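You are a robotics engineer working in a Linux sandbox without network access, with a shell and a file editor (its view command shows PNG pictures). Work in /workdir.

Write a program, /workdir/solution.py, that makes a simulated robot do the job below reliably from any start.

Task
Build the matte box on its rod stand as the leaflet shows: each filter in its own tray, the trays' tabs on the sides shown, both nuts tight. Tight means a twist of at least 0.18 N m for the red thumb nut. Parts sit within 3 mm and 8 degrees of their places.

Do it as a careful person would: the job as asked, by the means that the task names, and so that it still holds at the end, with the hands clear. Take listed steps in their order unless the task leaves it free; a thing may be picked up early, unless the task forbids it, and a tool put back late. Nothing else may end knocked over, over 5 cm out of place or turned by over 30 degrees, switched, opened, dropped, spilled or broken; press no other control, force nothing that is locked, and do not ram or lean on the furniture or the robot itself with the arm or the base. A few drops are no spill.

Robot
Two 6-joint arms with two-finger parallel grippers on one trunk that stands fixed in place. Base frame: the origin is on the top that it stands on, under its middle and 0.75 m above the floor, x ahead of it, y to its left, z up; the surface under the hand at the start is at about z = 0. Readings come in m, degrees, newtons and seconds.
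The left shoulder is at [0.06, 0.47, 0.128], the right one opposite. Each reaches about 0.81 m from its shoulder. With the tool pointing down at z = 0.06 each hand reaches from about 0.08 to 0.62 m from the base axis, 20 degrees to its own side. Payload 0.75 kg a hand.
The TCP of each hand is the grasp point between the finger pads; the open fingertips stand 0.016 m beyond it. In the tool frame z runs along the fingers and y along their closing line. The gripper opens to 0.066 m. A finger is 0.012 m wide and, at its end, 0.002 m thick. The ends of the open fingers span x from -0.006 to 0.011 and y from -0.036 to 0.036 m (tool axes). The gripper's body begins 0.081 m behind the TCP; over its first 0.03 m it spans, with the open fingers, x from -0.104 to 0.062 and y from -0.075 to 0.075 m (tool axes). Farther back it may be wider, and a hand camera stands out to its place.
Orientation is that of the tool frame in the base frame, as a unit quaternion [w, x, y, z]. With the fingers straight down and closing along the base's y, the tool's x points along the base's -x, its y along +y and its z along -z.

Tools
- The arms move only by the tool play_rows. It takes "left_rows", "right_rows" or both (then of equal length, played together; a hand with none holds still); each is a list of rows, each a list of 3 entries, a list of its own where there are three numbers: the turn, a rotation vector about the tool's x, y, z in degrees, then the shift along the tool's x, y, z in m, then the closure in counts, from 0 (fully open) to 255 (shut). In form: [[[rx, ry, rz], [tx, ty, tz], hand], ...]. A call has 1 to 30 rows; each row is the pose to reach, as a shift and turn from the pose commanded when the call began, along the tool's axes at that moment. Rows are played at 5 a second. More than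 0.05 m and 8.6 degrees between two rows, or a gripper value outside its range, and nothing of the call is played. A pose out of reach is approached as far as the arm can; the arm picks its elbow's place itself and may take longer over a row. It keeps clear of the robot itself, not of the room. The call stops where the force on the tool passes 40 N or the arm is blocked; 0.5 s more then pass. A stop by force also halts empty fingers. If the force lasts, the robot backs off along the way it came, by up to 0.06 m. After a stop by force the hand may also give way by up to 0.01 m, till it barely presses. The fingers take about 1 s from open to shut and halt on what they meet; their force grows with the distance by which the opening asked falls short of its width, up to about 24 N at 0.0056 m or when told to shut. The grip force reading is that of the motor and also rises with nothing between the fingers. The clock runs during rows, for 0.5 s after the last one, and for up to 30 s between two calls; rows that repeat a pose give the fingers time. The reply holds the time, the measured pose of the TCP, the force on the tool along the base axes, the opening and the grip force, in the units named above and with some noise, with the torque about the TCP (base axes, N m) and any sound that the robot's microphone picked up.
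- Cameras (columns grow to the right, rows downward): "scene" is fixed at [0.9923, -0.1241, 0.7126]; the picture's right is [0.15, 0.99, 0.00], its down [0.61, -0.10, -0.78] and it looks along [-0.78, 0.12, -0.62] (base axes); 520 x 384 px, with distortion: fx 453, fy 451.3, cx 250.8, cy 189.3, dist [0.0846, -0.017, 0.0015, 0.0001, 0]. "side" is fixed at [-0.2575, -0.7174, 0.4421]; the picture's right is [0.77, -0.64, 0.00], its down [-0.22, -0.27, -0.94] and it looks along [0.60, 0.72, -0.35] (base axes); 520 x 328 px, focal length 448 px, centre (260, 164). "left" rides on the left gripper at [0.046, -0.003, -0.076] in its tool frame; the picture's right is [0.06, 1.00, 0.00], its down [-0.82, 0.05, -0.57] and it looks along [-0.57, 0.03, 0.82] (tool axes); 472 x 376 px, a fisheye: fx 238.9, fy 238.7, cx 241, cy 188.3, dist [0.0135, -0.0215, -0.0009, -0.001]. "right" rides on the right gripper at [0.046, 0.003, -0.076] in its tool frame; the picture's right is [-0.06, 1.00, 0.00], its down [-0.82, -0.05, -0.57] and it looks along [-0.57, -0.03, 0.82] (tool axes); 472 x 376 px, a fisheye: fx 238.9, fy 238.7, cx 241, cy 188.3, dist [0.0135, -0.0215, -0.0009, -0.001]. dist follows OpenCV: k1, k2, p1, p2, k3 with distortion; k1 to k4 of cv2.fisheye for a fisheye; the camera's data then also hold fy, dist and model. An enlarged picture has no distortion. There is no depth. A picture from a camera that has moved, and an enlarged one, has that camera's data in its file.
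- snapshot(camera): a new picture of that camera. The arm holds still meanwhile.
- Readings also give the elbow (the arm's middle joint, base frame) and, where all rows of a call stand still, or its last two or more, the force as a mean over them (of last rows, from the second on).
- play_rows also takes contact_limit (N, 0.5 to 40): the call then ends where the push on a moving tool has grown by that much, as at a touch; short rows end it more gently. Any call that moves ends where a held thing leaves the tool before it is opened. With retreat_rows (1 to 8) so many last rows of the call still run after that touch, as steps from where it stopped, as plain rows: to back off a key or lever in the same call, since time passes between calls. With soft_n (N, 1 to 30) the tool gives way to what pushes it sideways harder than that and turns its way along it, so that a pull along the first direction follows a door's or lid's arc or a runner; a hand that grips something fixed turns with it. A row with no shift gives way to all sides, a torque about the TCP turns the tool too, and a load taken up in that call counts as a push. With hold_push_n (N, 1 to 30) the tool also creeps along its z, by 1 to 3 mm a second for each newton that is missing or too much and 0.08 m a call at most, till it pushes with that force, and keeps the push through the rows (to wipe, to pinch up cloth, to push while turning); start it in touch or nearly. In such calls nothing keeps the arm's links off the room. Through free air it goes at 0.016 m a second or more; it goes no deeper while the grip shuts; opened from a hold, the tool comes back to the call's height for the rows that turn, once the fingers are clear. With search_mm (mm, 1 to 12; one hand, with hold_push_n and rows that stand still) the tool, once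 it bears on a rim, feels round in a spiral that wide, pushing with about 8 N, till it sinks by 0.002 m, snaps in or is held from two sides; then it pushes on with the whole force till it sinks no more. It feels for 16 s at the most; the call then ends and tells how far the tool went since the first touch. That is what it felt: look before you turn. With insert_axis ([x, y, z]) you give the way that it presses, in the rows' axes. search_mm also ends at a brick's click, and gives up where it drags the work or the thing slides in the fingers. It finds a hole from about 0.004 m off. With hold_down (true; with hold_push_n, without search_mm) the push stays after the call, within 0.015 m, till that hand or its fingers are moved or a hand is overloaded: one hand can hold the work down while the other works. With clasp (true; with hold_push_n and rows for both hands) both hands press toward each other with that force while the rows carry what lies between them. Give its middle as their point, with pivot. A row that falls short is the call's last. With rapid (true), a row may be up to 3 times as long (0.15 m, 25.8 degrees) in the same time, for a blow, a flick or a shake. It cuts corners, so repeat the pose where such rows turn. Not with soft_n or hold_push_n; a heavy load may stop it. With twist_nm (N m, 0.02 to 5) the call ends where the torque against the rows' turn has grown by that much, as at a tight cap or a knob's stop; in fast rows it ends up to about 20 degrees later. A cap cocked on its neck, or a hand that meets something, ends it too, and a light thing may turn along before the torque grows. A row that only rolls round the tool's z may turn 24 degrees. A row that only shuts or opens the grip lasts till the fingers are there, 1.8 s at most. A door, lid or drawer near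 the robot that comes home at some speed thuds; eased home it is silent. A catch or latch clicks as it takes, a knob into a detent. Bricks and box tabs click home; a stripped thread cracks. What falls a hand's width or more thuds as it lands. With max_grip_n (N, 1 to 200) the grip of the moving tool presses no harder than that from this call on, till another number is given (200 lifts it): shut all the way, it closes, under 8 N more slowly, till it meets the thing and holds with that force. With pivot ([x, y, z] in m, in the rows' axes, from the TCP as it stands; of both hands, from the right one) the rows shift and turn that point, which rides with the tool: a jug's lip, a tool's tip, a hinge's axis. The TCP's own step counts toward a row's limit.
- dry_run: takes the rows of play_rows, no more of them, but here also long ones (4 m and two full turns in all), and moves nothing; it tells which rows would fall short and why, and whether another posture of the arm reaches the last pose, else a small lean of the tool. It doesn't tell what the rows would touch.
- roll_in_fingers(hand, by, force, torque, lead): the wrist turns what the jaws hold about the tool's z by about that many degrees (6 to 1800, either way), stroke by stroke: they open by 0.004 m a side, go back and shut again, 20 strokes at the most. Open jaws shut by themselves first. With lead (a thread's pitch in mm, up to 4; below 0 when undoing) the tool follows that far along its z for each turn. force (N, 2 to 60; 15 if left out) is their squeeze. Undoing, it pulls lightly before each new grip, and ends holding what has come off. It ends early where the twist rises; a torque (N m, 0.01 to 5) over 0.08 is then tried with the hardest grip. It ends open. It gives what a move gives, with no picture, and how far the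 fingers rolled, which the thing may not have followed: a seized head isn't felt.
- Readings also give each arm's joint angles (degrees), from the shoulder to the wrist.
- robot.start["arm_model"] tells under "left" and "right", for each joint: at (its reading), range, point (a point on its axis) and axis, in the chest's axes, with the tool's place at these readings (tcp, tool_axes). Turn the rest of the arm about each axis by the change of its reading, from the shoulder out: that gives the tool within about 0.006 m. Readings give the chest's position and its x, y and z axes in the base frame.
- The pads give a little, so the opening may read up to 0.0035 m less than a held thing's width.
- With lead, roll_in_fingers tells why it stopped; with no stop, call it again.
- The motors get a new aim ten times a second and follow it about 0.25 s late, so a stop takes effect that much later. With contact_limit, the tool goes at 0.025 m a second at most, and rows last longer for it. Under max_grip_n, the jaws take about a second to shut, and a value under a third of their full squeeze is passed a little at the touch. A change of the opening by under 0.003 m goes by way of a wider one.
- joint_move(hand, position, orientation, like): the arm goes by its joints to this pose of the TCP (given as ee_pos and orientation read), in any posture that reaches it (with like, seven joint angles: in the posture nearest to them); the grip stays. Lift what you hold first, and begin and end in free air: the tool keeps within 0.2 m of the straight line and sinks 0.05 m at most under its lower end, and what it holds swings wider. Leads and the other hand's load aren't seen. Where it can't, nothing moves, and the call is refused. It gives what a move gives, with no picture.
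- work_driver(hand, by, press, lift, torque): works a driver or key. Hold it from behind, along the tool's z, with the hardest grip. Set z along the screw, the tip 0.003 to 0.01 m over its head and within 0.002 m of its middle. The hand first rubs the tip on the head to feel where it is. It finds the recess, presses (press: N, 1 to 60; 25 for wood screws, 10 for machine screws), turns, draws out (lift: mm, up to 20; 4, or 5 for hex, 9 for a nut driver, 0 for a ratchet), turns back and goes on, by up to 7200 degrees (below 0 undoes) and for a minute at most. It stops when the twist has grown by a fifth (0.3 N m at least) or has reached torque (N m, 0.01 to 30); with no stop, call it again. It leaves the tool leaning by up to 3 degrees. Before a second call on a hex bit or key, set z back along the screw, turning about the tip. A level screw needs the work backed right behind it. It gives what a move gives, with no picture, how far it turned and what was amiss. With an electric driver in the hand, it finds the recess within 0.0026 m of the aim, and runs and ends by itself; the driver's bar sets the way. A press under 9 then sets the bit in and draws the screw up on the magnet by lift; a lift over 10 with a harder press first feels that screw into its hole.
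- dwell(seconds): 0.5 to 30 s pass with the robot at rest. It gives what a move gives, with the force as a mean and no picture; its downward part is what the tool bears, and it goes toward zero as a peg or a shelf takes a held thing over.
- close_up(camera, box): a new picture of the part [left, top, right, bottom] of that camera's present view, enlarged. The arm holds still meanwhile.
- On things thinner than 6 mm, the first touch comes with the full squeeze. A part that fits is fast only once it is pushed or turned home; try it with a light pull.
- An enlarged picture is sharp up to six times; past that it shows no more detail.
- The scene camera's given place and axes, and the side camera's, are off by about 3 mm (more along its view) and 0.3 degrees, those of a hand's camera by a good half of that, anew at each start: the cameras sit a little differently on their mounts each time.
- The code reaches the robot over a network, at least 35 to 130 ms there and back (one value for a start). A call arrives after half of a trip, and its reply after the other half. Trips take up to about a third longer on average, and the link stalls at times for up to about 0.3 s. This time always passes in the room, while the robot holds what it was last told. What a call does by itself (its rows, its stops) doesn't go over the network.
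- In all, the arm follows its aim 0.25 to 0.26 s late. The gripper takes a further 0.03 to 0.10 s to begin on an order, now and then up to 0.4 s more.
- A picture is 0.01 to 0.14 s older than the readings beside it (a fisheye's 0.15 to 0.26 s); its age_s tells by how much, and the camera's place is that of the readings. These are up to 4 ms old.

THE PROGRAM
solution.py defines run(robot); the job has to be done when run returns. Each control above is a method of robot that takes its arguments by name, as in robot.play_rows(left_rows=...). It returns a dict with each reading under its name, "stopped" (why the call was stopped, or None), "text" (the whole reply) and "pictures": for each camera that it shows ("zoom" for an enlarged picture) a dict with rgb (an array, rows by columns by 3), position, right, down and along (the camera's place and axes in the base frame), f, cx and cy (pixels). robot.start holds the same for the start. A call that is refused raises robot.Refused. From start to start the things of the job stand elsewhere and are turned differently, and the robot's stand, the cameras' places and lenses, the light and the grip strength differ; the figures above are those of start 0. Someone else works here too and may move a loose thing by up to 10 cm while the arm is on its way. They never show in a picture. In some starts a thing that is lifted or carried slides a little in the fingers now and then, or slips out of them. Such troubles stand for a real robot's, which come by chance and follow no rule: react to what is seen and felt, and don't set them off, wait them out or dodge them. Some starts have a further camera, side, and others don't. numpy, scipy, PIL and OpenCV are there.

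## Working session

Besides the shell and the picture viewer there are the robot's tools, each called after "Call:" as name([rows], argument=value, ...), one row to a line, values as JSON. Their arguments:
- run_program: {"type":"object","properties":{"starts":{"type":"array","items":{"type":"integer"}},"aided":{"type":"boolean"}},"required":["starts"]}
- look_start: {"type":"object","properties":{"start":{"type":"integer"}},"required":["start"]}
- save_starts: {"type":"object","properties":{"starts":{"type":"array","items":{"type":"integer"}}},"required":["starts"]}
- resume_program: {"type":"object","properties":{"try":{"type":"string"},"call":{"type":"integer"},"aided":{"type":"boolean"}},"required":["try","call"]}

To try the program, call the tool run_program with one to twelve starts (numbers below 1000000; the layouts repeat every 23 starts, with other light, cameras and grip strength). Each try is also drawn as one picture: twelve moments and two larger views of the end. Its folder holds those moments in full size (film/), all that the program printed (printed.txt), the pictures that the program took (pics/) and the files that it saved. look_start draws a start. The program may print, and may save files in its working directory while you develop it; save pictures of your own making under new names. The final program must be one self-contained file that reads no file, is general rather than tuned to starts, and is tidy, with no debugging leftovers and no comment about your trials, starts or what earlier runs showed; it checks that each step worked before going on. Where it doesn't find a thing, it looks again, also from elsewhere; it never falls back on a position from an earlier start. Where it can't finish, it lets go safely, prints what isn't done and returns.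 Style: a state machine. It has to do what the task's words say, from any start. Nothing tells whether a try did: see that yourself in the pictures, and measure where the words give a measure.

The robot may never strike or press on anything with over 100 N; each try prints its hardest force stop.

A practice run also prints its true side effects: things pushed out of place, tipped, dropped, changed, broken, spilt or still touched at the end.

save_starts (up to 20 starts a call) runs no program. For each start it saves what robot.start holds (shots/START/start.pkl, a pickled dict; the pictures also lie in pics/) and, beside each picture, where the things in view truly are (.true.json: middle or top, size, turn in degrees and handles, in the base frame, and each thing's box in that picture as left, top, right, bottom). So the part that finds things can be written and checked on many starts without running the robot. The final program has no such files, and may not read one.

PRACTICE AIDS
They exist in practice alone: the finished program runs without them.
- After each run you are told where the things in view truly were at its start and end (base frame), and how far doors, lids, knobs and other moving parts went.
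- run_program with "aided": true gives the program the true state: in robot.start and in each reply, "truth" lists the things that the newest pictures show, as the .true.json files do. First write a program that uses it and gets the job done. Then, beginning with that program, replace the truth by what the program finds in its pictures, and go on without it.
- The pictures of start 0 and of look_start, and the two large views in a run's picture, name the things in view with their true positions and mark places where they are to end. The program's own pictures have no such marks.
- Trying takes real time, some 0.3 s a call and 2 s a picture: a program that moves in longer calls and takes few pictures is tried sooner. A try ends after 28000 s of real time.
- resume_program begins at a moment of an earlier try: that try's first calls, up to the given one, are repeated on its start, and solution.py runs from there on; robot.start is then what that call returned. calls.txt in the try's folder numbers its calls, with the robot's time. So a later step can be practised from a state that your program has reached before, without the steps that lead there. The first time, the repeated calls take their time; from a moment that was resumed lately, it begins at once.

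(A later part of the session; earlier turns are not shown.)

```bash
cd /workdir; cat src/i_skills.py src/j_builder.py
```

```text
# ---------------------------------------------------------------- skills: taking, carrying, fitting and screwing

HELD = ((4, 0.7, 4), (2, 6, 2))
LOOSE = ((6, 6, 1), (1.5, 1.5, 4))
RACKED = ((1.2, 1.2, 0.5), (1.5, 1.5, 1))
GUIDED = ((0.5, 0.6, 4), (0.4, 0.5, 0.4))
SEATED = ((0.5, 0.6, 0.15), (0.1, 0.2, 0.6))
PECKS = np.array([(0, 0), (1, 0), (-1, 0), (0, -1), (0, 1), (1, -1), (-1, 1), (-1, -1), (1, 1)])
LIGHT_GRIP = 22.5 * MM
TWIST = 0.25
STEP = 16
YIELD = 0.25 * MM


class Setback(Exception):
    """A step did not work out."""


def require(condition, what):
    if not condition:
        raise Setback(what)


class Hands(Planner):
    def go(self, arm, goal):
        arrived = self.visit(arm, goal)
        self.check_hold(arm)
        require(arrived, f"the {arm.name} arm found no way")

    def holds(self, arm, grip):
        return max(grip.thickness - 4 * MM, 1.8 * MM) < arm.width < grip.thickness + 4 * MM

    def check_hold(self, arm):
        thing = self.held(arm)
        if thing is not None and not self.holds(arm, thing.grip):
            thing.lose()
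            raise Setback(f"the {thing.name} slipped out of the fingers")

    def tool_for(self, thing, T):
        return T @ inv(thing.link.T)

    # ---- measuring

    def measure(self, arms, thing, spread, spots=None, host=None, guesses=()):
        """Fits the hands and a thing to wide pictures and to close-ups of it, or of spots on it; tells whether it was seen."""
        wide, link, things = [self.orient(arm) for arm in arms], thing.link, [thing, host]
        if thing.holder:
            about = inv(link.T) @ shift(*PINCH)
            nudges = [turn("y", a) for a in (4, -4, 9, -9)] + [shift(x * MM, 0, z * MM) for x, z in ((0, 5), (5, 0), (-5, 0))]
        else:
            about = pose(link.T[:3, :3].T, thing.shape.middle)
            nudges = [shift(*way) for way in around((0, 0, 0), 1.2 * MM * np.array(spread[0])) if np.abs(way).max() > 3 * MM]
        link.trust(spread, about)
        if host is not None:
            host.link.trust(SEATED, pose(None, host.shape.middle))
        for picture in wide:
            picture.bodies = self.bodies(things)
        starts = [link.T, *guesses] + [link.T @ about @ nudge @ inv(about) for nudge in nudges]
        coarse = best_fit(wide, link, starts, (6, 4, 2.5, 1.5), 5, enough=0.75)
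        note("coarse", coarse, link)
        close = []
        for picture in wide:
            regions = [apply(thing.T, thing.shape.points)] if spots is None else [
                around(spot, 0.018) for spot in apply(thing.T, spots) if not picture.hidden(around(spot, 6 * MM)).all()]
            close += [self.close_up(picture.arm, region, things) for region in regions]
        pictures = wide + [picture for picture in close if picture is not None]
        fit = Fit(pictures, (8, 5, 3, 1.5, 1), 7)
        seen = fit.merit(link, 1.5) > 0.5
        note("measure", thing, fit, pictures, host)
        if seen:
            self.learn(fit)
        else:
            for free in fit.columns:
                free.T = free.expected
        for free in filter(None, things):
            free.link.trust(None)
        return seen

    # ---- taking and leaving

    def reach(self, arm, T, back):
        """Comes straight to a pose from a short way off, with a correction on the way."""
        before = shift(*back) @ T
        require(self.slide(arm, before, rest=False), "the hand was stopped on its way in")
        error = pose_error(arm.T, before)
        self.correct(arm, error)
        self.slide(arm, T, step=0.005)
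        note("reach", error / UNITS, pose_error(arm.T, T) / UNITS)
        return gap(arm.T, T)[0] < 4 * MM

    def approach(self, arm, thing, grip):
        """Brings the open hand in front of a thing and measures it from there; tells whether it was seen."""
        start = arm.posture_for(thing.T @ grip.T @ shift(0, 0, -BACK_OFF), exact=False)
        require(start is not None, f"the {thing.name} is out of reach")
        roomy = self.obstacles(arm, alone=thing.holder is None).clearance(arm.parts(start, OPEN)[:2]) > 8 * MM
        self.grip(arm, OPEN if roomy else grip.opening)
        self.go(arm, start)
        if thing.holder:
            self.check_hold(thing.holder)
            return self.measure([arm, thing.holder], thing, HELD)
        return self.measure([arm], thing, RACKED if thing.firm else LOOSE)

    def close_on(self, arm, thing, grip):
        """Moves in on a thing that has just been measured, and shuts the fingers on it."""
        self.grip(arm, grip.opening)
        T = thing.T @ grip.T
        self.slide(arm, T @ shift(0, 0, -BACK_OFF))
        if self.reach(arm, T, -0.022 * T[:3, 2]):
            self.grip(arm, 0.0)
            note("gripped", arm.width / MM, arm.squeeze, pose_error(arm.T, T) / UNITS)
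            if self.holds(arm, grip):
                thing.put(thing.T, arm)
                thing.link.T[1, 3] -= (thing.link.T @ grip.T)[1, 3]
                thing.grip, thing.firm = grip, False
                return
        thing.misses.append((arm, T))
        self.withdraw(arm, grip.opening)
        raise Setback(f"the fingers missed the {thing.name}")

    def lift(self, arm, height):
        self.slide(arm, shift(0, 0, height) @ arm.T)
        self.check_hold(arm)

    def withdraw(self, arm, width):
        """Opens the fingers and draws the hand back along them."""
        thing = self.held(arm)
        if thing is not None:
            thing.put(thing.T)
        self.grip(arm, width)
        self.slide(arm, arm.T @ shift(0, 0, -BACK_OFF))

    def set_down(self, thing, T):
        arm = thing.holder
        self.go(arm, arm.posture_for(self.tool_for(thing, shift(0, 0, 0.03) @ T), exact=False))
        self.measure([arm], thing, HELD)
        self.reach(arm, self.tool_for(thing, shift(0, 0, -MM) @ T), 0.012 * UP)
        self.check_hold(arm)
        self.withdraw(arm, thing.grip.opening)
        thing.put(shift(*thing.T[:2, 3], T[2, 3]) @ turn("z", heading(thing.T)))

    def put_aside(self, thing):
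        """Stands a held thing back in its rack, or else on a free place."""
        arm, rack = thing.holder, self.racks.get(thing)
        for degrees in (0, 180) if rack else ():
            seat = Seat(thing, rack, (0, 0, 0), 20, [(0, -50, 0), (0, 50, 0)], (0.7, 1.0), degrees=degrees)
            if best_grip([thing.grip], [Stop(self, arm, thing, seat.T, letting_go=True)])[1]:
                self.fit_in(seat)
                return thing.put(seat.T)
        for T in self.rests(thing):
            if best_grip([thing.grip], [Stop(self, arm, thing, T)])[1]:
                return self.set_down(thing, T)
        raise Setback(f"there is no place to put the {thing.name} down")

    def let_down(self, thing):
        """Lowers a held thing as far as there is room under it, and lets it go."""
        arm, obstacles = thing.holder, self.obstacles(thing.holder)
        T = arm.T
        while (q := arm.posture_for(shift(0, 0, -3 * MM) @ T)) is not None and obstacles.clearance(self.moving(arm, q)) > 0:
            T = shift(0, 0, -3 * MM) @ T
        self.slide(arm, T)
        self.withdraw(arm, thing.grip.opening)

    def hand_over(self, thing, T, taker, grip):
        giver, opening = thing.holder, thing.grip.opening
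        self.go(giver, giver.posture_for(self.tool_for(thing, T), exact=False))
        require(self.approach(taker, thing, grip), f"the {thing.name} wasn't seen in the hand")
        self.close_on(taker, thing, grip)
        self.withdraw(giver, opening)
        self.check_hold(taker)

    # ---- fitting a part into its seat

    def watch(self, seat, arm):
        """Brings this arm's camera to where it sees the part meet its guides."""
        thing, worker = seat.thing, seat.thing.holder
        spots = apply(seat.above(seat.entry), seat.mates)
        seen = np.vstack([around(spot + 4 * MM * UP, 7 * MM) for spot in spots])
        low = worker.posture_for(self.tool_for(thing, seat.above(seat.drop)), exact=False)
        side = np.sign(arm.kin.shoulder[1])
        wishes = [(-side * azimuth, dip, distance, 0) for distance in (0.17, 0.2, 0.24, 0.29, 0.35)
                  for azimuth, dip in ((55, 45), (70, 45), (40, 45), (55, 30), (85, 45), (70, 30), (40, 30), (90, 30), (110, 35))]
        goal = self.view_posture(arm, spots.mean(0), wishes, seen, avoid=[] if low is None else self.moving(worker, low))
        if goal is not None:
            self.grip(arm, OPEN)
        return goal is not None and self.travel(arm, goal)

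    def posture_over(self, seat, height, beside=(0, 0)):
        """The posture that holds the part so far (mm) above the mouth of its guides."""
        T = seat.above(seat.entry + height * MM, beside)
        q = seat.thing.holder.posture_for(self.tool_for(seat.thing, T))
        require(q is not None, f"the {seat.thing.name}'s place is out of reach")
        return q

    def hover(self, seat, beside, tries):
        """Comes down to just over the guides, always the same way, till the readings show the part in line."""
        thing, arm = seat.thing, seat.thing.holder
        for attempt in range(tries):
            line = [self.posture_over(seat, height, beside) for height in (13, 10, 7, 5, 3)]
            way, inward = line[-1] - line[0], line[0] - self.posture_over(seat, 13, beside + seat.aside + MM)
            slack = np.sign(np.where(np.abs(way) > 0.08 * DEG, way, inward)) * np.maximum(0.5 * DEG - np.abs(way), 0)
            self.follow(arm, [line[0] - slack] * 2 + line, exact=True)
            self.check_hold(arm)
            offset = seat.offset(seat.entry + 3 * MM, beside)
            note("hover", offset.ravel() / MM)
            require(offset[:, 2].mean() < 6 * MM, f"the {thing.name} met something on its way down")
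            if (np.abs(offset) < np.r_[0.7 * seat.play, 1.3 * MM]).all():
                return
            if attempt < tries - 1:
                self.correct(arm, 0.8 * pose_error(arm.T, arm.pose_at(line[-1])))

    def peck(self, seat, beside):
        """Goes on down into the guides' mouth; tells whether the readings show that the part went in."""
        arm = seat.thing.holder
        line = [self.posture_over(seat, height, beside) for height in (3, 2, 1, 0, -1.5, -3, -5)]
        self.follow(arm, line, exact=True, rest=False, onward=True)
        self.check_hold(arm)
        note("pecked", beside / MM, seat.offset(seat.entry).ravel() / MM)
        return seat.height < seat.entry - 2.2 * MM

    def lower(self, seat):
        """Runs the part down its guides in short steps; tells whether it got far enough to be let go."""
        thing, arm = seat.thing, seat.thing.holder
        top, bottom = seat.height, seat.drop - 2 * MM * (seat.drop == 0)
        for height in np.linspace(top, bottom, 2 + int(abs(top - bottom) / 0.02))[1:]:
            self.slide(arm, self.tool_for(thing, seat.above(height)), step=0.005, rest=False)
            self.check_hold(arm)
            note("lowered", height / MM, seat.offset(height).ravel() / MM, self.reply[arm.name + "_ft_force"])
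            if seat.height > height + 5 * MM:
                break
        return seat.height < seat.drop + max(5 * MM, 0.2 * seat.entry)

    def fit_in(self, seat):
        """Lines the held part up over its guides, lowers it into them and lets it go; gives the arms that see it."""
        thing, arm = seat.thing, seat.thing.holder
        self.go(arm, self.posture_over(seat, 22, seat.aside))
        eyes = [arm] + [self.other(arm)] * self.watch(seat, self.other(arm))
        host = None if seat.host is self.stand else seat.host

        def look():
            seen = self.measure(eyes, thing, HELD, None if thing.shape is NUT else seat.mates, host)
            require(seen, f"the {thing.name} wasn't seen in the hand")

        look()
        for beside in PECKS * (seat.play + 0.6 * MM):
            self.hover(seat, beside, 2)
            look()
            self.hover(seat, beside, 3)
            if self.peck(seat, beside):
                look()
                if seat.engaged and self.lower(seat):
                    self.slide(arm, arm.T)
                    self.withdraw(arm, thing.grip.release)
                    return eyes
            self.lift(arm, 6 * MM - seat.offset(seat.entry)[:, 2].min())
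        raise Setback(f"the {thing.name} didn't enter its guides")

    def push_home(self, seat, arm, grip):
        """Presses a part that sits too high down its guides with the shut fingertips."""
        thing = seat.thing
        point = apply(grip.T, PINCH)
        while thing.shape.distance([point])[0] < 0:
            point = point + 0.5 * MM * UP
        tips = shift(*point) @ pose(grip.T[:3, :3]) @ shift(-PINCH[0], 0, -FINGERS[1].high[2])
        self.grip(arm, 2.5 * MM)
        self.go(arm, arm.posture_for(shift(0, 0, 0.03) @ thing.T @ tips))
        self.reach(arm, shift(0, 0, -3 * MM) @ seat.T @ tips, (seat.height + 0.012) * UP)
        self.slide(arm, shift(0, 0, 0.03) @ arm.T)
        self.grip(arm, grip.opening)

    # ---- screwing a nut down

    def sweep(self, swing, a, b):
        require(self.follow(swing.arm, swing.arc(a, b), onward=True), "the hand was stopped beside the nut")

    def stroke(self, swing):
        """Takes the nut lightly, turns it, lets it go and comes back."""
        arm = swing.arm
        there, back = (self.aims_along(arm, swing.arc(a, b), True) for a, b in ((swing.first, swing.last), (swing.last, swing.first)))
        counts = [closure(LIGHT_GRIP)] * (len(there) + 2) + [closure(swing.grip.opening)] * (len(back) + 1)
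        require(self.play(arm, [arm.aim] + there + there[-1:] * 2 + back, counts), "turning the nut was stopped")
        swing.height = max(swing.height - swing.lead, 0.0)
        error = pose_error(arm.T, swing.tool(swing.first))
        note("stroke", swing.height / MM, error / UNITS, self.reply["time"])
        self.correct(arm, 0.3 * error)

    def gauge(self, swing):
        """Measures how high the nut sits, and how the housing lies under it."""
        nut = swing.seat.thing
        nut.put(swing.seat.above(swing.height), self.stand)
        require(self.measure([swing.arm], nut, GUIDED, host=self.housing), f"the {nut.name} wasn't seen on its stud")
        swing.height = max(swing.seat.height, 0.0)
        note("nut height", swing.seat.height / MM, self.housing)

    def run_down(self, swing):
        """Brings the open fingers round a nut on its stud and turns it till it sinks no more."""
        T = swing.tool(swing.middle)
        require(self.reach(swing.arm, T, -0.022 * T[:3, 2]), "the fingers didn't get round the nut")
        self.sweep(swing, swing.middle, swing.first)
        before = np.inf
        while MM < swing.height < before - 0.5 * MM:
            before = swing.height
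            for _ in range(int(min(swing.height, 3.5 * MM) / swing.lead) + 2):
                self.stroke(swing)
            self.gauge(swing)

    def tighten(self, swing):
        """Turns the nut in short steps with the hardest grip, which gives way to side forces, till the wrist has
        felt a high twist several times; tells whether it has."""
        arm, degrees, high = swing.arm, swing.first, 0
        for _ in range(70):
            self.grip(arm, 0.0)
            require(self.follow(arm, swing.arc(degrees, degrees - STEP, 4), rest=False, onward=True), "turning the nut was stopped")
            axes = read_pose(self.reply, arm.name)[:3, :3]
            push, twist = self.reply[arm.name + "_ft_force"] @ axes[:, 1], -(self.reply[arm.name + "_wrist_torque"] @ axes[:, 2])
            note("tighten", degrees, twist, push, swing)
            self.correct(arm, np.r_[arm.T[:3, 1] * push * YIELD, 0, 0, 0])
            degrees, high = degrees - STEP, high + (twist > TWIST)
            if high == 4:
                return True
            if twist > TWIST / 2 or degrees - STEP < swing.last:
                again = swing.middle + STEP / 2 if twist > TWIST / 2 else swing.first
                self.grip(arm, swing.grip.opening)
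                self.sweep(swing, degrees, again)
                degrees = again
        return False


# ---------------------------------------------------------------- the state machine

class State(Enum):
    CALIBRATE = auto()
    SURVEY = auto()
    PLAN = auto()
    TAKE = auto()
    REST = auto()
    PASS = auto()
    FIT = auto()
    CHECK = auto()
    PUSH_HOME = auto()
    SCREW = auto()
    PUT_ASIDE = auto()
    RECOVER = auto()
    FINISH = auto()
    END = auto()


class Builder(Hands):
    """Each state is a method of the same name that gives the next state."""

    PATIENCE = 8

    def __init__(self, robot):
        super().__init__(robot)
        self.todo, self.leg, self.eyes, self.inspected = seats_of(self), None, [], set()
        self.state, self.setbacks, self.trouble = State.CALIBRATE, 0, None

    def run(self):
        while self.state is not State.END:
            note("state", self)
            try:
                self.state = getattr(self, "on_" + self.state.name.lower())()
            except (Setback, self.robot.Refused) as trouble:
                note("SETBACK", self.state.name, trouble)
                self.setbacks, self.trouble = self.setbacks + 1, trouble
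                self.state = State.RECOVER if self.setbacks <= self.PATIENCE else State.FINISH

    @property
    def seat(self):
        return self.todo[0]

    def take_bearings(self, arm):
        """Looks at the stand and the racks from several sides; tells whether the arm's errors were found."""
        side, sure = np.sign(arm.kin.shoulder[1]), 0
        for azimuth, dip in ((60, 60), (25, 70), (85, 45), (45, 40), (110, 65)):
            wishes = [(-side * azimuth, dip + more, distance, 0) for more in (0, 10) for distance in (0.3, 0.34, 0.38)]
            if self.visit(arm, self.view_posture(arm, np.array([-0.125, 0.08, 0.04]), wishes)):
                sure += self.orient(arm).sure
            if sure == 2:
                return True
        return False

    def on_calibrate(self):
        for arm in self.arms:
            self.fit_mount(arm)
        for base in self.find_board():
            self.rebase(base)
            if all(self.take_bearings(arm) for arm in self.arms):
                return State.SURVEY
        raise Setback("the kit's board wasn't found")

    def on_survey(self):
        for thing in self.everything:
            if thing.link is None and thing.last_seen is not None:
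                x, y = thing.last_seen[:2]
                self.inspected.discard(thing)
                self.find([thing], (x - 0.17, x + 0.17, y - 0.17, y + 0.17))
        missing = [thing for thing in self.everything if thing.link is None]
        require(not missing or self.find(missing, BENCH), "not all parts were found")
        return State.PLAN

    def inspect(self, nut):
        if nut not in self.inspected:
            arm = self.look_at(nut, (50, 65, 80), (0.17, 0.22, 0.28))
            if arm is None or not self.posture_of_nut(arm, nut):
                nut.lose()
                raise Setback(f"the {nut.name} isn't where it was")
            self.inspected.add(nut)

    def on_plan(self):
        if not self.todo:
            return State.FINISH
        seat, studs = self.seat, [seat for seat in self.todo if seat.thing.shape is NUT]
        if seat in studs and seat.engaged:
            return State.SCREW
        for stud in studs:
            self.inspect(stud.thing)
        if seat in studs and len(studs) == 2:
            self.pair_off(*studs)
        self.leg = self.plan(seat)
        if seat.thing is self.housing and self.leg.kind == "fit" and not seat.engaged:
            self.leg = self.out_of_the_way(seat, studs) or self.leg
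        require(self.leg.grip is not None, f"no grip suits the {seat.thing.name}")
        note("leg", self.leg)
        return State.TAKE

    def on_take(self):
        leg = self.leg
        thing, expected = leg.thing, leg.thing.T
        if not self.approach(leg.arm, thing, leg.grip):
            thing.lose()
            raise Setback(f"the {thing.name} isn't where it was")
        distance, angle = gap(expected @ leg.grip.T, thing.T @ leg.grip.T)
        if distance > 0.008 or angle > 6:
            return State.PLAN
        self.close_on(leg.arm, thing, leg.grip)
        self.lift(leg.arm, leg.rise)
        return State[leg.kind.upper()]

    def on_rest(self):
        self.set_down(self.leg.thing, self.leg.goal)
        return State.PLAN

    def on_pass(self):
        thing, then = self.leg.thing, self.leg.then
        self.hand_over(thing, self.leg.goal, then.arm, then.grip)
        self.leg = then
        return State.FIT

    def on_fit(self):
        self.seat.turn_to(self.leg.goal)
        self.eyes = self.fit_in(self.seat)
        return State.CHECK

    def on_check(self):
        seat, thing = self.seat, self.seat.thing
        released = inv(seat.host.T) @ seat.above(seat.height)
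        thing.put(seat.above(seat.loose), seat.host)
        spots = None if thing.shape is NUT else seat.mates + seat.entry * UP
        if not self.measure(self.eyes, thing, GUIDED, spots, None if seat.host is self.stand else seat.host, [released]):
            thing.lose()
            raise Setback(f"the {thing.name} isn't in its place")
        note("check", thing, seat.offset(seat.loose).ravel() / MM)
        require(seat.engaged, f"the {thing.name} isn't in its guides")
        if thing.shape is NUT:
            return State.SCREW
        return self.tick_off() if seat.height < 2 * MM else State.PUSH_HOME

    def on_push_home(self):
        self.setbacks += 1
        require(self.setbacks % 3, f"the {self.seat.thing.name} doesn't go down into its place")
        self.push_home(self.seat, self.leg.arm, self.leg.grip)
        return State.CHECK

    def on_screw(self):
        nut, swing = self.seat.thing, self.best_swing(self.seat)
        note("swing", swing.arm.name, swing.grip.leaning, swing.first, swing.last)
        require(swing.first - swing.last >= 25, f"there is no room to turn the {nut.name}")
        self.grip(swing.arm, swing.grip.opening)
        self.go(swing.arm, swing.arm.posture_for(swing.tool(swing.middle) @ shift(0, 0, -BACK_OFF), exact=False))
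        self.gauge(swing)
        try:
            self.run_down(swing)
            tight = self.tighten(swing)
        finally:
            self.withdraw(swing.arm, swing.grip.opening)
        self.gauge(swing)
        require(tight and swing.height < 3 * MM, f"the {nut.name} isn't tight")
        return self.tick_off()

    def tick_off(self):
        self.todo.pop(0).thing.firm = True
        self.setbacks = 0
        return State.PLAN

    def on_recover(self):
        if not any(arm.fixes for arm in self.arms):
            return State.CALIBRATE
        for arm in self.arms:
            self.check_hold(arm)
        if self.leg is None or not self.leg.thing.holder:
            return State.SURVEY
        return State.PUT_ASIDE if self.setbacks % 3 == 0 and self.leg.thing not in self.racks else State[self.leg.kind.upper()]

    def on_put_aside(self):
        self.put_aside(self.leg.thing)
        return State.PLAN

    def on_finish(self):
        for arm in self.arms:
            for way_out in (self.put_aside, self.let_down):
                with suppress(Setback, self.robot.Refused):
                    if self.held(arm) is not None:
                        way_out(self.held(arm))
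            with suppress(self.robot.Refused):
                self.park(arm)
        if self.todo:
            print(f"Stopped: {self.trouble}. Not done: " + ", ".join(seat.thing.name for seat in self.todo) + ".")
        else:
            print("The matte box is built.")
        return State.END


def run(robot):
    Builder(robot).run()
```

```bash
cd /workdir; cat src/a_geom.py src/b_solid.py src/c_models.py; cat dev/b.py
```

```text
from contextlib import suppress
from enum import Enum, auto
from functools import cached_property
from itertools import product

import cv2
import numpy as np
from scipy.sparse.csgraph import dijkstra
from scipy.spatial.transform import Rotation

MM = 1e-3
DEG = np.pi / 180
UP = np.array([0.0, 0.0, 1.0])


# ---------------------------------------------------------------- poses (4 x 4 matrices)

def unit(v):
    v = np.asarray(v, float)
    return v / (np.linalg.norm(v, axis=-1, keepdims=True) + 1e-12)


def pose(rotation=None, position=(0, 0, 0)):
    T = np.eye(4)
    if rotation is not None:
        T[:3, :3] = rotation
    T[:3, 3] = position
    return T


def shift(x=0.0, y=0.0, z=0.0):
    return pose(None, (x, y, z))


def rotvec_matrix(v):
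    return cv2.Rodrigues(np.asarray(v, float))[0]


def matrix_rotvec(R):
    return Rotation.from_matrix(R).as_rotvec()


def turn(axis, degrees):
    axis = np.eye(3)["xyz".index(axis)] if isinstance(axis, str) else unit(axis)
    return pose(rotvec_matrix(axis * degrees * DEG))


def inv(T):
    return pose(T[:3, :3].T, -T[:3, :3].T @ T[:3, 3])


def apply(T, points):
    return np.asarray(points, float) @ T[:3, :3].T + T[:3, 3]


def from_twist(v):
    return pose(rotvec_matrix(v[3:]), v[:3])


def to_twist(T):
    return np.r_[T[:3, 3], matrix_rotvec(T[:3, :3])]


def adjoint(T):
    """Takes twists along the axes of this pose to those of its parent frame."""
    A = np.kron(np.eye(2), T[:3, :3])
    A[:3, 3:] = np.cross(T[:3, 3], T[:3, :3].T).T
    return A


def blend(A, B, s):
    return A @ from_twist(s * to_twist(inv(A) @ B))


def gap(A, B):
    """Distance (m) and angle (degrees) between two poses."""
    v = to_twist(inv(A) @ B)
    return np.linalg.norm(v[:3]), np.linalg.norm(v[3:]) / DEG


def heading(T):
    return np.arctan2(T[1, 0] - T[0, 1], T[0, 0] + T[1, 1]) / DEG


def lean(T):
    return np.arccos(np.clip(T[2, 2], -1, 1)) / DEG


def wrap(degrees):
    return (degrees + 180.0) % 360.0 - 180.0


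def around(point, radius):
    return np.asarray(point) + radius * np.vstack([np.eye(3), -np.eye(3)])


def note(*words):
    pass
# ---------------------------------------------------------------- solids

FLAT, CONVEX, ROUND = range(3)


class Piece:
    """A convex solid lofted between two polygons given in mm."""

    def __init__(self, low, high, bevel=0.0, smooth=False, bore=None, drawn=True):
        n = len(low)
        self.points = np.vstack([low, high]).astype(float) * MM
        self.bevel, self.bore, self.drawn = bevel * MM, bore, drawn
        faces = [list(range(n)), list(range(n, 2 * n))]
        faces += [[i, (i + 1) % n, n + (i + 1) % n, n + i] for i in range(n)]
        normals, offsets = [], []
        for face in faces:
            corners = self.points[face]
            middle = corners.mean(0)
            normal = unit(np.cross(corners - middle, np.roll(corners, -1, 0) - middle).sum(0) * 1e6)
            normal *= np.sign(normal @ (middle - self.points.mean(0)))
            normals.append(normal)
            offsets.append(normal @ middle)
        self.normals, self.offsets = np.array(normals), np.array(offsets)
        self.edges = []
        for i in range(n):
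            j = (i + 1) % n
            self.edges += [(i, j, 0, 2 + i, False), (n + i, n + j, 1, 2 + i, False),
                           (j, n + j, 2 + i, 2 + j, smooth)]


def prism(outline, axis, low, high, **options):
    """A polygon drawn out along an axis; its coordinates are the two other axes in order."""
    return Piece(*(np.insert(np.array(outline, float), "xyz".index(axis), level, axis=1)
                   for level in (low, high)), **options)


def box(x0, x1, y0, y1, z0, z1, **options):
    return prism([(x0, y0), (x1, y0), (x1, y1), (x0, y1)], "z", z0, z1, **options)


def circle(a, b, radius, n=24):
    angle = np.arange(n) * 2 * np.pi / n
    radius = radius * 2 / (1 + np.cos(np.pi / n))
    return np.c_[a + radius * np.cos(angle), b + radius * np.sin(angle)]


def rod(a, b, radius, axis, low, high, n=24, **options):
    return prism(circle(a, b, radius, n), axis, low, high, smooth=True, **options)


def cone(low, high):
    """A piece round the z axis between two circles, each given as (radius, level)."""
    return Piece(*(np.c_[circle(0, 0, radius), np.full(24, level)] for radius, level in (low, high)), smooth=True)


def ring(a, b, radius, axis, level, n=24):
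    """The line segments of a circle that is drawn on a face."""
    points = np.insert(circle(a, b, radius, n), "xyz".index(axis), level, axis=1)
    return list(zip(points, np.roll(points, -1, 0)))


def frame(corners):
    """The line segments of a polygon that is drawn on a face."""
    return list(zip(corners, corners[1:] + corners[:1]))


class Shape:
    """A rigid thing: convex pieces, the edges of their union, and lines drawn on their faces."""

    def __init__(self, pieces, lines=(), crispness=1.0):
        self.pieces, self.lines, self.crispness = pieces, list(lines), crispness
        self.points = np.vstack([p.points for p in pieces])
        self.low, self.high = self.points.min(0), self.points.max(0)
        self.middle = (self.low + self.high) / 2
        self.radius = np.linalg.norm(self.points - self.middle, axis=1).max()
        self.normals = np.vstack([p.normals for p in pieces]).astype(np.float32)
        self.offsets = np.concatenate([p.offsets for p in pieces]).astype(np.float32)
        self.first = np.cumsum([0] + [len(p.offsets) for p in pieces[:-1]])

    @cached_property
    def samples(self):
        """Points along the edges of the pieces."""
        runs = [np.linspace(p.points[i], p.points[j], 2 + int(np.linalg.norm(p.points[i] - p.points[j]) / (9 * MM)))
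                for p in self.pieces for i, j, *_ in p.edges]
        points = np.vstack([self.points] + runs)
        return points[np.unique(np.round(points / (2 * MM)), axis=0, return_index=True)[1]]

    def distance(self, points):
        """A lower bound of the points' distance from the solid; below zero inside."""
        height = np.asarray(points, np.float32) @ self.normals.T - self.offsets
        return np.maximum.reduceat(height, self.first, axis=1).min(1)

    def blocks(self, points, eye):
        """Which of the points the solid hides from the eye."""
        hidden = np.zeros(len(points), bool)
        ray = eye - points
        along = np.clip(((self.middle - points) * ray).sum(1) / (ray * ray).sum(1), 0, 1)
        near = np.linalg.norm(points + along[:, None] * ray - self.middle, axis=1) < self.radius
        if not near.any():
            return hidden
        points, ray = points[near], ray[near]
        height = points.astype(np.float32) @ self.normals.T - self.offsets
        slope = ray.astype(np.float32) @ self.normals.T
        slope[np.abs(slope) < 1e-9] = 1e-9
        t = -height / slope
        enter = np.maximum.reduceat(np.where(slope < 0, t, 0), self.first, axis=1)
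        leave = np.minimum.reduceat(np.where(slope > 0, t, 1), self.first, axis=1)
        hit = leave > enter
        for k, piece in enumerate(self.pieces):
            if piece.bore is not None:
                y, z, radius = np.array(piece.bore) * MM
                ends = [points + s[:, k, None] * ray for s in (enter, leave)]
                hit[:, k] &= np.maximum(*(np.hypot(e[:, 1] - y, e[:, 2] - z) for e in ends)) > radius + 0.3 * MM
        hidden[near] = hit.any(1)
        return hidden

    @cached_property
    def edges(self):
        """Arrays over the edges: ends a and b, face normals n1 and n2, the free side, the bevel and the kind."""
        rows = [row for k, piece in enumerate(self.pieces) if piece.drawn for row in self._edges_of(k, piece)]
        for k, (a, b) in enumerate(self.lines):
            a, b = np.array(a) * MM, np.array(b) * MM
            ways = np.vstack([np.eye(3), -np.eye(3)])
            free = ways[np.argmax(self.distance((a + b) / 2 + 0.3 * MM * ways))]
            rows.append((a, b, free, free, free, 0.0, FLAT, (-1, k, 0, 0.0, 1.0)))
        names = ("a", "b", "n1", "n2", "free", "bevel", "kind", "source")
        return {name: np.array(column) for name, column in zip(names, zip(*rows))}

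    def _edges_of(self, index, piece):
        for i, j, f1, f2, smooth in piece.edges:
            a, b, n1, n2 = piece.points[i], piece.points[j], piece.normals[f1], piece.normals[f2]
            count = int(np.clip(np.linalg.norm(b - a) / MM, 1, 120))
            probes = a + ((np.arange(count) + 0.5) / count)[:, None] * (b - a)
            duals = np.linalg.pinv(np.array([n1, n2])).T
            sides = np.array([duals[0] - duals[1], duals[1] - duals[0], duals[0] + duals[1]])
            filled = np.array([self.distance(probes + 0.05 * MM * side) < 0 for side in sides])
            code = np.where(~filled.any(0), 3, np.where(filled.sum(0) == 2, np.argmin(filled, 0), -1))
            cuts = np.r_[0, np.flatnonzero(np.diff(code)) + 1, count]
            for start, end in zip(cuts[:-1], cuts[1:]):
                if code[start] < 0 or (smooth and code[start] != 3):
                    continue
                convex = code[start] == 3
                s0, s1 = start / count, end / count
                yield (a + s0 * (b - a), a + s1 * (b - a), n1, n2, unit(sides[min(code[start], 2)]),
                       piece.bevel if convex and not smooth else 0.0,
                       ROUND if smooth else CONVEX if convex else FLAT, (index, i, j, s0, s1))


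def clearance(a, b, a_in_b, enough):
    """About how far two shapes are apart, up to enough."""
    for one, other, T in ((a, b, a_in_b), (b, a, inv(a_in_b))):
        points = apply(T, one.samples)
        near = ((points > other.low - enough) & (points < other.high + enough)).all(1)
        if near.any():
            enough = min(enough, float(other.distance(points[near]).min()))
    return enough



# ---------------------------------------------------------------- the kit and the robot, in mm
# A part's frame has its origin under its middle, z up, and x toward the front of the finished matte box.
# The board's frame has its origin in the middle of its top, and x toward the leaflet.

SIDES = (-1, 1)


def rack(length, width, height, wall):
    return Shape([box(s * (width / 2 - wall), s * width / 2, -length / 2, length / 2, 0, height, bevel=0.5) for s in SIDES]
                 + [box(wall - width / 2, width / 2 - wall, s * (length / 2 - wall), s * length / 2, 0, height, bevel=0.5)
                    for s in SIDES])


def finger(s):
    def section(z, x0, x1, inner, outer):
        return [(x0, s * inner, z), (x1, s * inner, z), (x1, s * outer, z), (x0, s * outer, z)]

    tip, waist, root = section(16, -0.7, 9.2, -0.76, 0.3), section(-30, -16.2, 18.3, 3.25, 20.4), section(-60, -31, 22, 5, 27)
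    return Shape([Piece(tip, waist), Piece(waist, root, drawn=False), rod(19, -50, 13, "y", s * 5, s * 27, 8, drawn=False),
                  box(-27, 22, s * 5, s * 27, -81, -60, drawn=False)])


BOARD = Shape([box(-260, 260, -340, 340, -11, -1, bevel=2), box(-255, 255, -335, 335, -1, -0.2)], crispness=0.2)
LEAFLET = Shape([prism([(64.3, 0), (66.5, 0), (199, 264), (197, 265)], "y", -210, 210),
                 prism([(68, 0), (257, 0), (190, 245)], "y", -140, 140, drawn=False)])
TRAY_RACK, FILTER_RACK, FLAG_HOLDER = rack(124, 21.4, 20, 5), rack(112, 15.4, 20, 5), rack(49.6, 21.4, 16, 8)
FLAG_REST = Shape([box(-5, 5, -30, 30, 0, 39, bevel=0.8)])
STAND = Shape([box(-105, 105, -50, 50, 0, 10.7, bevel=2), box(-73, 31.7, -47.8, 47.8, 17.3, 40.1, bevel=2),
               box(-105, -85.6, -44.4, 44.4, 10.7, 39.4, bevel=2)]
              + [rod(-50, s * 28, 3, "z", 40.1, 60, 12) for s in SIDES]
              + [rod(s * 30, 28.6, 7.5, "x", -85.6, 55.3, 16) for s in SIDES])
HOUSING = Shape([box(-49, 8.6, -46, 46, 0, 6, bevel=0.2), box(8.6, 13.3, -62, 62, 0, 106, bore=(0, 59, 40), bevel=0.1),
                 box(13.3, 49, -62, 62, 0, 6, bevel=0.5)]
                + [box(13.3, 49, s * 57, s * 62, 6, 106, bevel=0.7) for s in SIDES]
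                + [box(x, x + 2.5, s * 50, s * 57, 6, 106, bevel=0.7) for s in SIDES for x in (24.7, 38.6, 46.5)],
                ring(0, 59, 40, "x", 8.6, 48) + ring(0, 59, 40, "x", 13.3, 48)
                + ring(-32, -28, 3.7, "z", 6, 12) + ring(-32, 28, 3.7, "z", 6, 12))
TRAY = Shape([box(-5, 5, -56, 56, 0, 5.4, bevel=1), box(-5, 5, 51, 78, 102, 130, bevel=1.3)]
             + [box(-5, 5, s * 51, s * 56, 5.4, 106, bevel=1) for s in SIDES]
             + [box(u * 2.7, u * 5, s * 46.3, s * 51, 5.4, 106, bevel=0.5) for s in SIDES for u in SIDES])
FILTER = Shape([box(-2, 2, -50, 50, 0, 100, bevel=0.4)])
HOOD = Shape([box(-32, -28.3, -56, 56, 0, 100, bevel=0.4),
              Piece([(-28.3, -46, 0), (-28.3, 46, 0), (-28.3, 46, 97.3), (-28.3, -46, 97.3)],
                    [(32, -78, 0), (32, 78, 0), (32, 78, 108), (32, -78, 108)]),
              box(-7.7, 11.4, -22, 22, 97, 122, bevel=1)],
             frame([(-0.45, -16.5, 122), (4.2, -16.5, 122), (4.2, 16.5, 122), (-0.45, 16.5, 122)])
             + frame([(-32, -43.5, 8), (-32, 43.5, 8), (-32, 43.5, 92), (-32, -43.5, 92)]))
FLAG_PLATE = [(-29, -22.5), (-3, -75), (45, -75), (45, 75), (-3, 75), (-29, 22.5)]
FLAG = Shape([box(-45, -29, -20, 20, 17, 40, bevel=1.3), box(-39, -35, -16, 16, 0, 17, bevel=0.5),
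              Piece(*([(x, y, z + (x + 29) * 0.32) for x, y in FLAG_PLATE] for z in (22, 24.3)))])
NUT = Shape([cone((10.5, 0), (10.5, 4)), cone((12.3, 4), (13, 4.65)), cone((13, 4.65), (13, 13.35)), cone((13, 13.35), (12.3, 14))],
            ring(0, 0, 4, "z", 14, 16) + ring(0, 0, 4, "z", 0, 16))

FINGERS = {s: finger(s) for s in SIDES}
HAND = Shape([box(-32, 22, -77, 77, -108, -81), box(22, 63, -16, 16, -104, -79), box(-38, 20, -32, 32, -200, -105),
              box(-108, -38, -28, 28, -148, -103)])
FOREARM = Shape([box(-30, 30, -38, 38, -20, 325)])
UPPER_ARM = Shape([box(-55, 45, -45, 45, -30, 335)])
ARM_BASE, ARM_BASE_GUARD = (Shape([rod(0, 0, 105 + more, "z", -128, more - 50, 12), rod(0, 0, 65 + more, "z", more - 50, more + 35, 12)])
                            for more in (0, 13))
POLE, POLE_GUARD = (Shape([rod(0, 0, 55 + more, "z", 0, 600, 12)]) for more in (0, 10))

exec(open('/workdir/dev/run.py').read())
import io
G=globals()
def _names():
    d={}
    for k,v in G.items():
        if (isinstance(v,type) and v.__module__==Builder.__module__) or isinstance(v,Shape): d.setdefault(id(v),k)
    return d
class Pk(pickle.Pickler):
    def persistent_id(s,o):
        if isinstance(o,Spy): return 'spy'
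        if isinstance(o,State): return 'State.'+o.name
        if isinstance(o,Grip): return None
        return s.names.get(id(o)) if isinstance(o,(type,Shape)) else None
class Un(pickle.Unpickler):
    def persistent_load(s,p): return s.spy if p=='spy' else eval(p,G)
def save_ck(w):
    with open('ck%04d.pkl'%w.robot.n,'wb') as f:
        p=Pk(f); p.names=_names(); p.dump(w)
def load_ck(path,spy):
    u=Un(open(path,'rb')); u.spy=spy; return u.load()
def ck(n,s,call,spy=None): return load_ck('/workdir/runs/%03d_start%d/ck%04d.pkl'%(n,s,call),spy)
NAMES={'housing':'filter housing','hood':'lens hood','flag':'top flag','blue tray':'blue filter tray','yellow tray':'yellow filter tray','grey filter':'grey square filter','orange filter':'orange square filter'}
def true_of(thing):
    t=W.robot.truth
    if 'matte box kit board' not in t or thing.link is None: return ''
    b=np.array(t['matte box kit board']['centre'])*(1,1,0)+(0,0,.011)
    c=[t[n] for n in ([NAMES[thing.name]] if thing.name in NAMES else ['red thumb nut','red thumb nut2']) if n in t]
    if not c: return ''
    c=min(c,key=lambda c:np.linalg.norm(c['centre']-b-thing.middle))
    return 'TRUE-BELIEF %s yaw %s tilt %s'%(np.round((c['centre']-b-thing.middle)/MM,1),c['yaw'],c['tilt'])
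def pz(T): return '(%.1f %.1f %.1f h%.0f l%.1f)'%(*(T[:3,3]/MM),heading(T),lean(T))
STOP=lambda w:False
TIGHT=False
def which(w):
    for n in range(40):
        s=pickle.load(open('/workdir/shots/%d/start.pkl'%n,'rb'))
        if np.abs(np.array(s['left_ee_pos'])-w.robot.start['left_ee_pos']).max()<0.001 and np.abs(np.array(s['right_ee_pos'])-w.robot.start['right_ee_pos']).max()<0.001: return n
def skip(w,*things): w.todo=[s for s in w.todo if s.thing not in things]
class Halt(BaseException): pass
SAVE=True; T00=time.time()
def note(*a):
    k=a[0]; n='#%d'%W.robot.n
    if k=='state':
        w=a[1]; save_ck(w); log('==',w.state.name,w.todo[0].thing.name if w.todo else '',n,'t %.0f real %.0f cpu %.0f'%(w.reply.get('time',0),time.time()-T00,time.process_time()))
        if STOP(w): raise Halt
    elif k=='orient':
        p,f=a[1:]; p.quality=(round(float(f.merit()),2),f.support()[1])
        if W.state.name=='CALIBRATE' or (not p.sure and p.quality[1]>40): keep(p,'orient',SAVE); log('   orient',n,p.arm.name,'pic',len(SHOTS)-1,p.quality,'moved',pose_error(p.tool.expected,p.tool.T)/UNITS)
    elif k=='scan': keep(a[1],'scan',False); log('   scan',n,a[1].arm.name,'pic',len(SHOTS)-1,a[1].quality)
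    elif k=='candidate': pass
    elif k=='coarse': EXTRA['coarse']=a[1].merit(a[2],1.22)
    elif k=='found':
        t,m,T=a[1:]; log('   found',t.name,m,pz(T) if T is not None else None,true_of(Thing(t.name,t.shape,T)))
    elif k=='nut':
        t,p,link,found=a[1:]; link.T=t.T; keep(p,'nut zoom',SAVE); log('   nut',n,'pic',len(SHOTS)-1,pz(t.T),' '.join('%.2f/%d'%(m,lean(T)) for m,T in sorted(found,key=lambda i:-i[0])[:7]),'flip %.2f'%found[1][0],true_of(t))
    elif k=='leg':
        l=a[1]; log('   leg',l.thing.name,l.kind,l.arm.name,'lean',l.grip.leaning,'merit %.1f'%l.merit,'goal',pz(l.goal),'then lean %d'%l.then.grip.leaning if l.then else '')
    elif k=='check': log('   check',a[1].name,a[2],pz(a[1].T),true_of(a[1]))
    elif k=='measure':
        _,t,fit,pics,host=a; k0=len(SHOTS)
        for p in pics: keep(p,t.name+(' zoom' if p.model is None else ''),SAVE)
        sd=fit.spread(t.link) if t.link in fit.columns else np.zeros(6)
        log('   measure',t.name,n,'pics %d-%d'%(k0,len(SHOTS)-1),' '.join('%s%.2f/%d'%(p.arm.name[0],*p.quality) for p in pics if p.model),'merit %.2f>%.2f'%(EXTRA['coarse'],fit.merit(t.link,1.5)),'moved',np.round(tw(inv(t.link.expected)@t.link.T),1),'sd %.2f %.2f'%(sd[:3].max(),sd[3:].max()),
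            'host %s'%np.round(tw(inv(host.link.expected)@host.link.T),1) if host else '',true_of(t) if not t.holder else '')
    elif k=='nut height': log('   nut height',n,'%.1f'%a[1],'housing',pz(a[2].T),'h %.2f'%heading(a[2].T),true_of(a[2]),'nut',true_of(W.seat.thing))
    elif k=='tighten':
        sw=a[4]; r=W.reply; y=''
        if TIGHT and a[2]>0.12: W.call('snapshot',camera=sw.arm.name); y=true_of(W.seat.thing)
        log('   tighten',n,a[1],'twist %.2f push %.1f'%(a[2],a[3]),'w',r[sw.arm.name+'_width'],r[sw.arm.name+'_grip_force'],'nut in tool',(apply(inv(sw.arm.T)@W.seat.T,(0,0,.009))-PINCH)/MM,y)
    else: log('  ',k,n,*a[1:])
def build(resume=None,stop=None,patch=None):
    def run(robot):
        global W,STOP
        spy=Spy(robot)
        if resume:
            W=ck(*resume,spy); spy.n=resume[2]
        else: W=Builder(spy)
        if stop: STOP=stop
        try:
            if patch: patch(W)
            W.run()
        except Halt: pass
        except Exception: log(traceback.format_exc()); print(traceback.format_exc()[-500:])
        log('END real %.0f s, robot %.0f s, calls %d'%(time.time()-T00,W.reply.get('time',0),spy.n))
        pickle.dump(dict(shots=SHOTS,calls=spy.calls,start=spy.start,extra=EXTRA),open('recs.pkl','wb'))
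    return run
```

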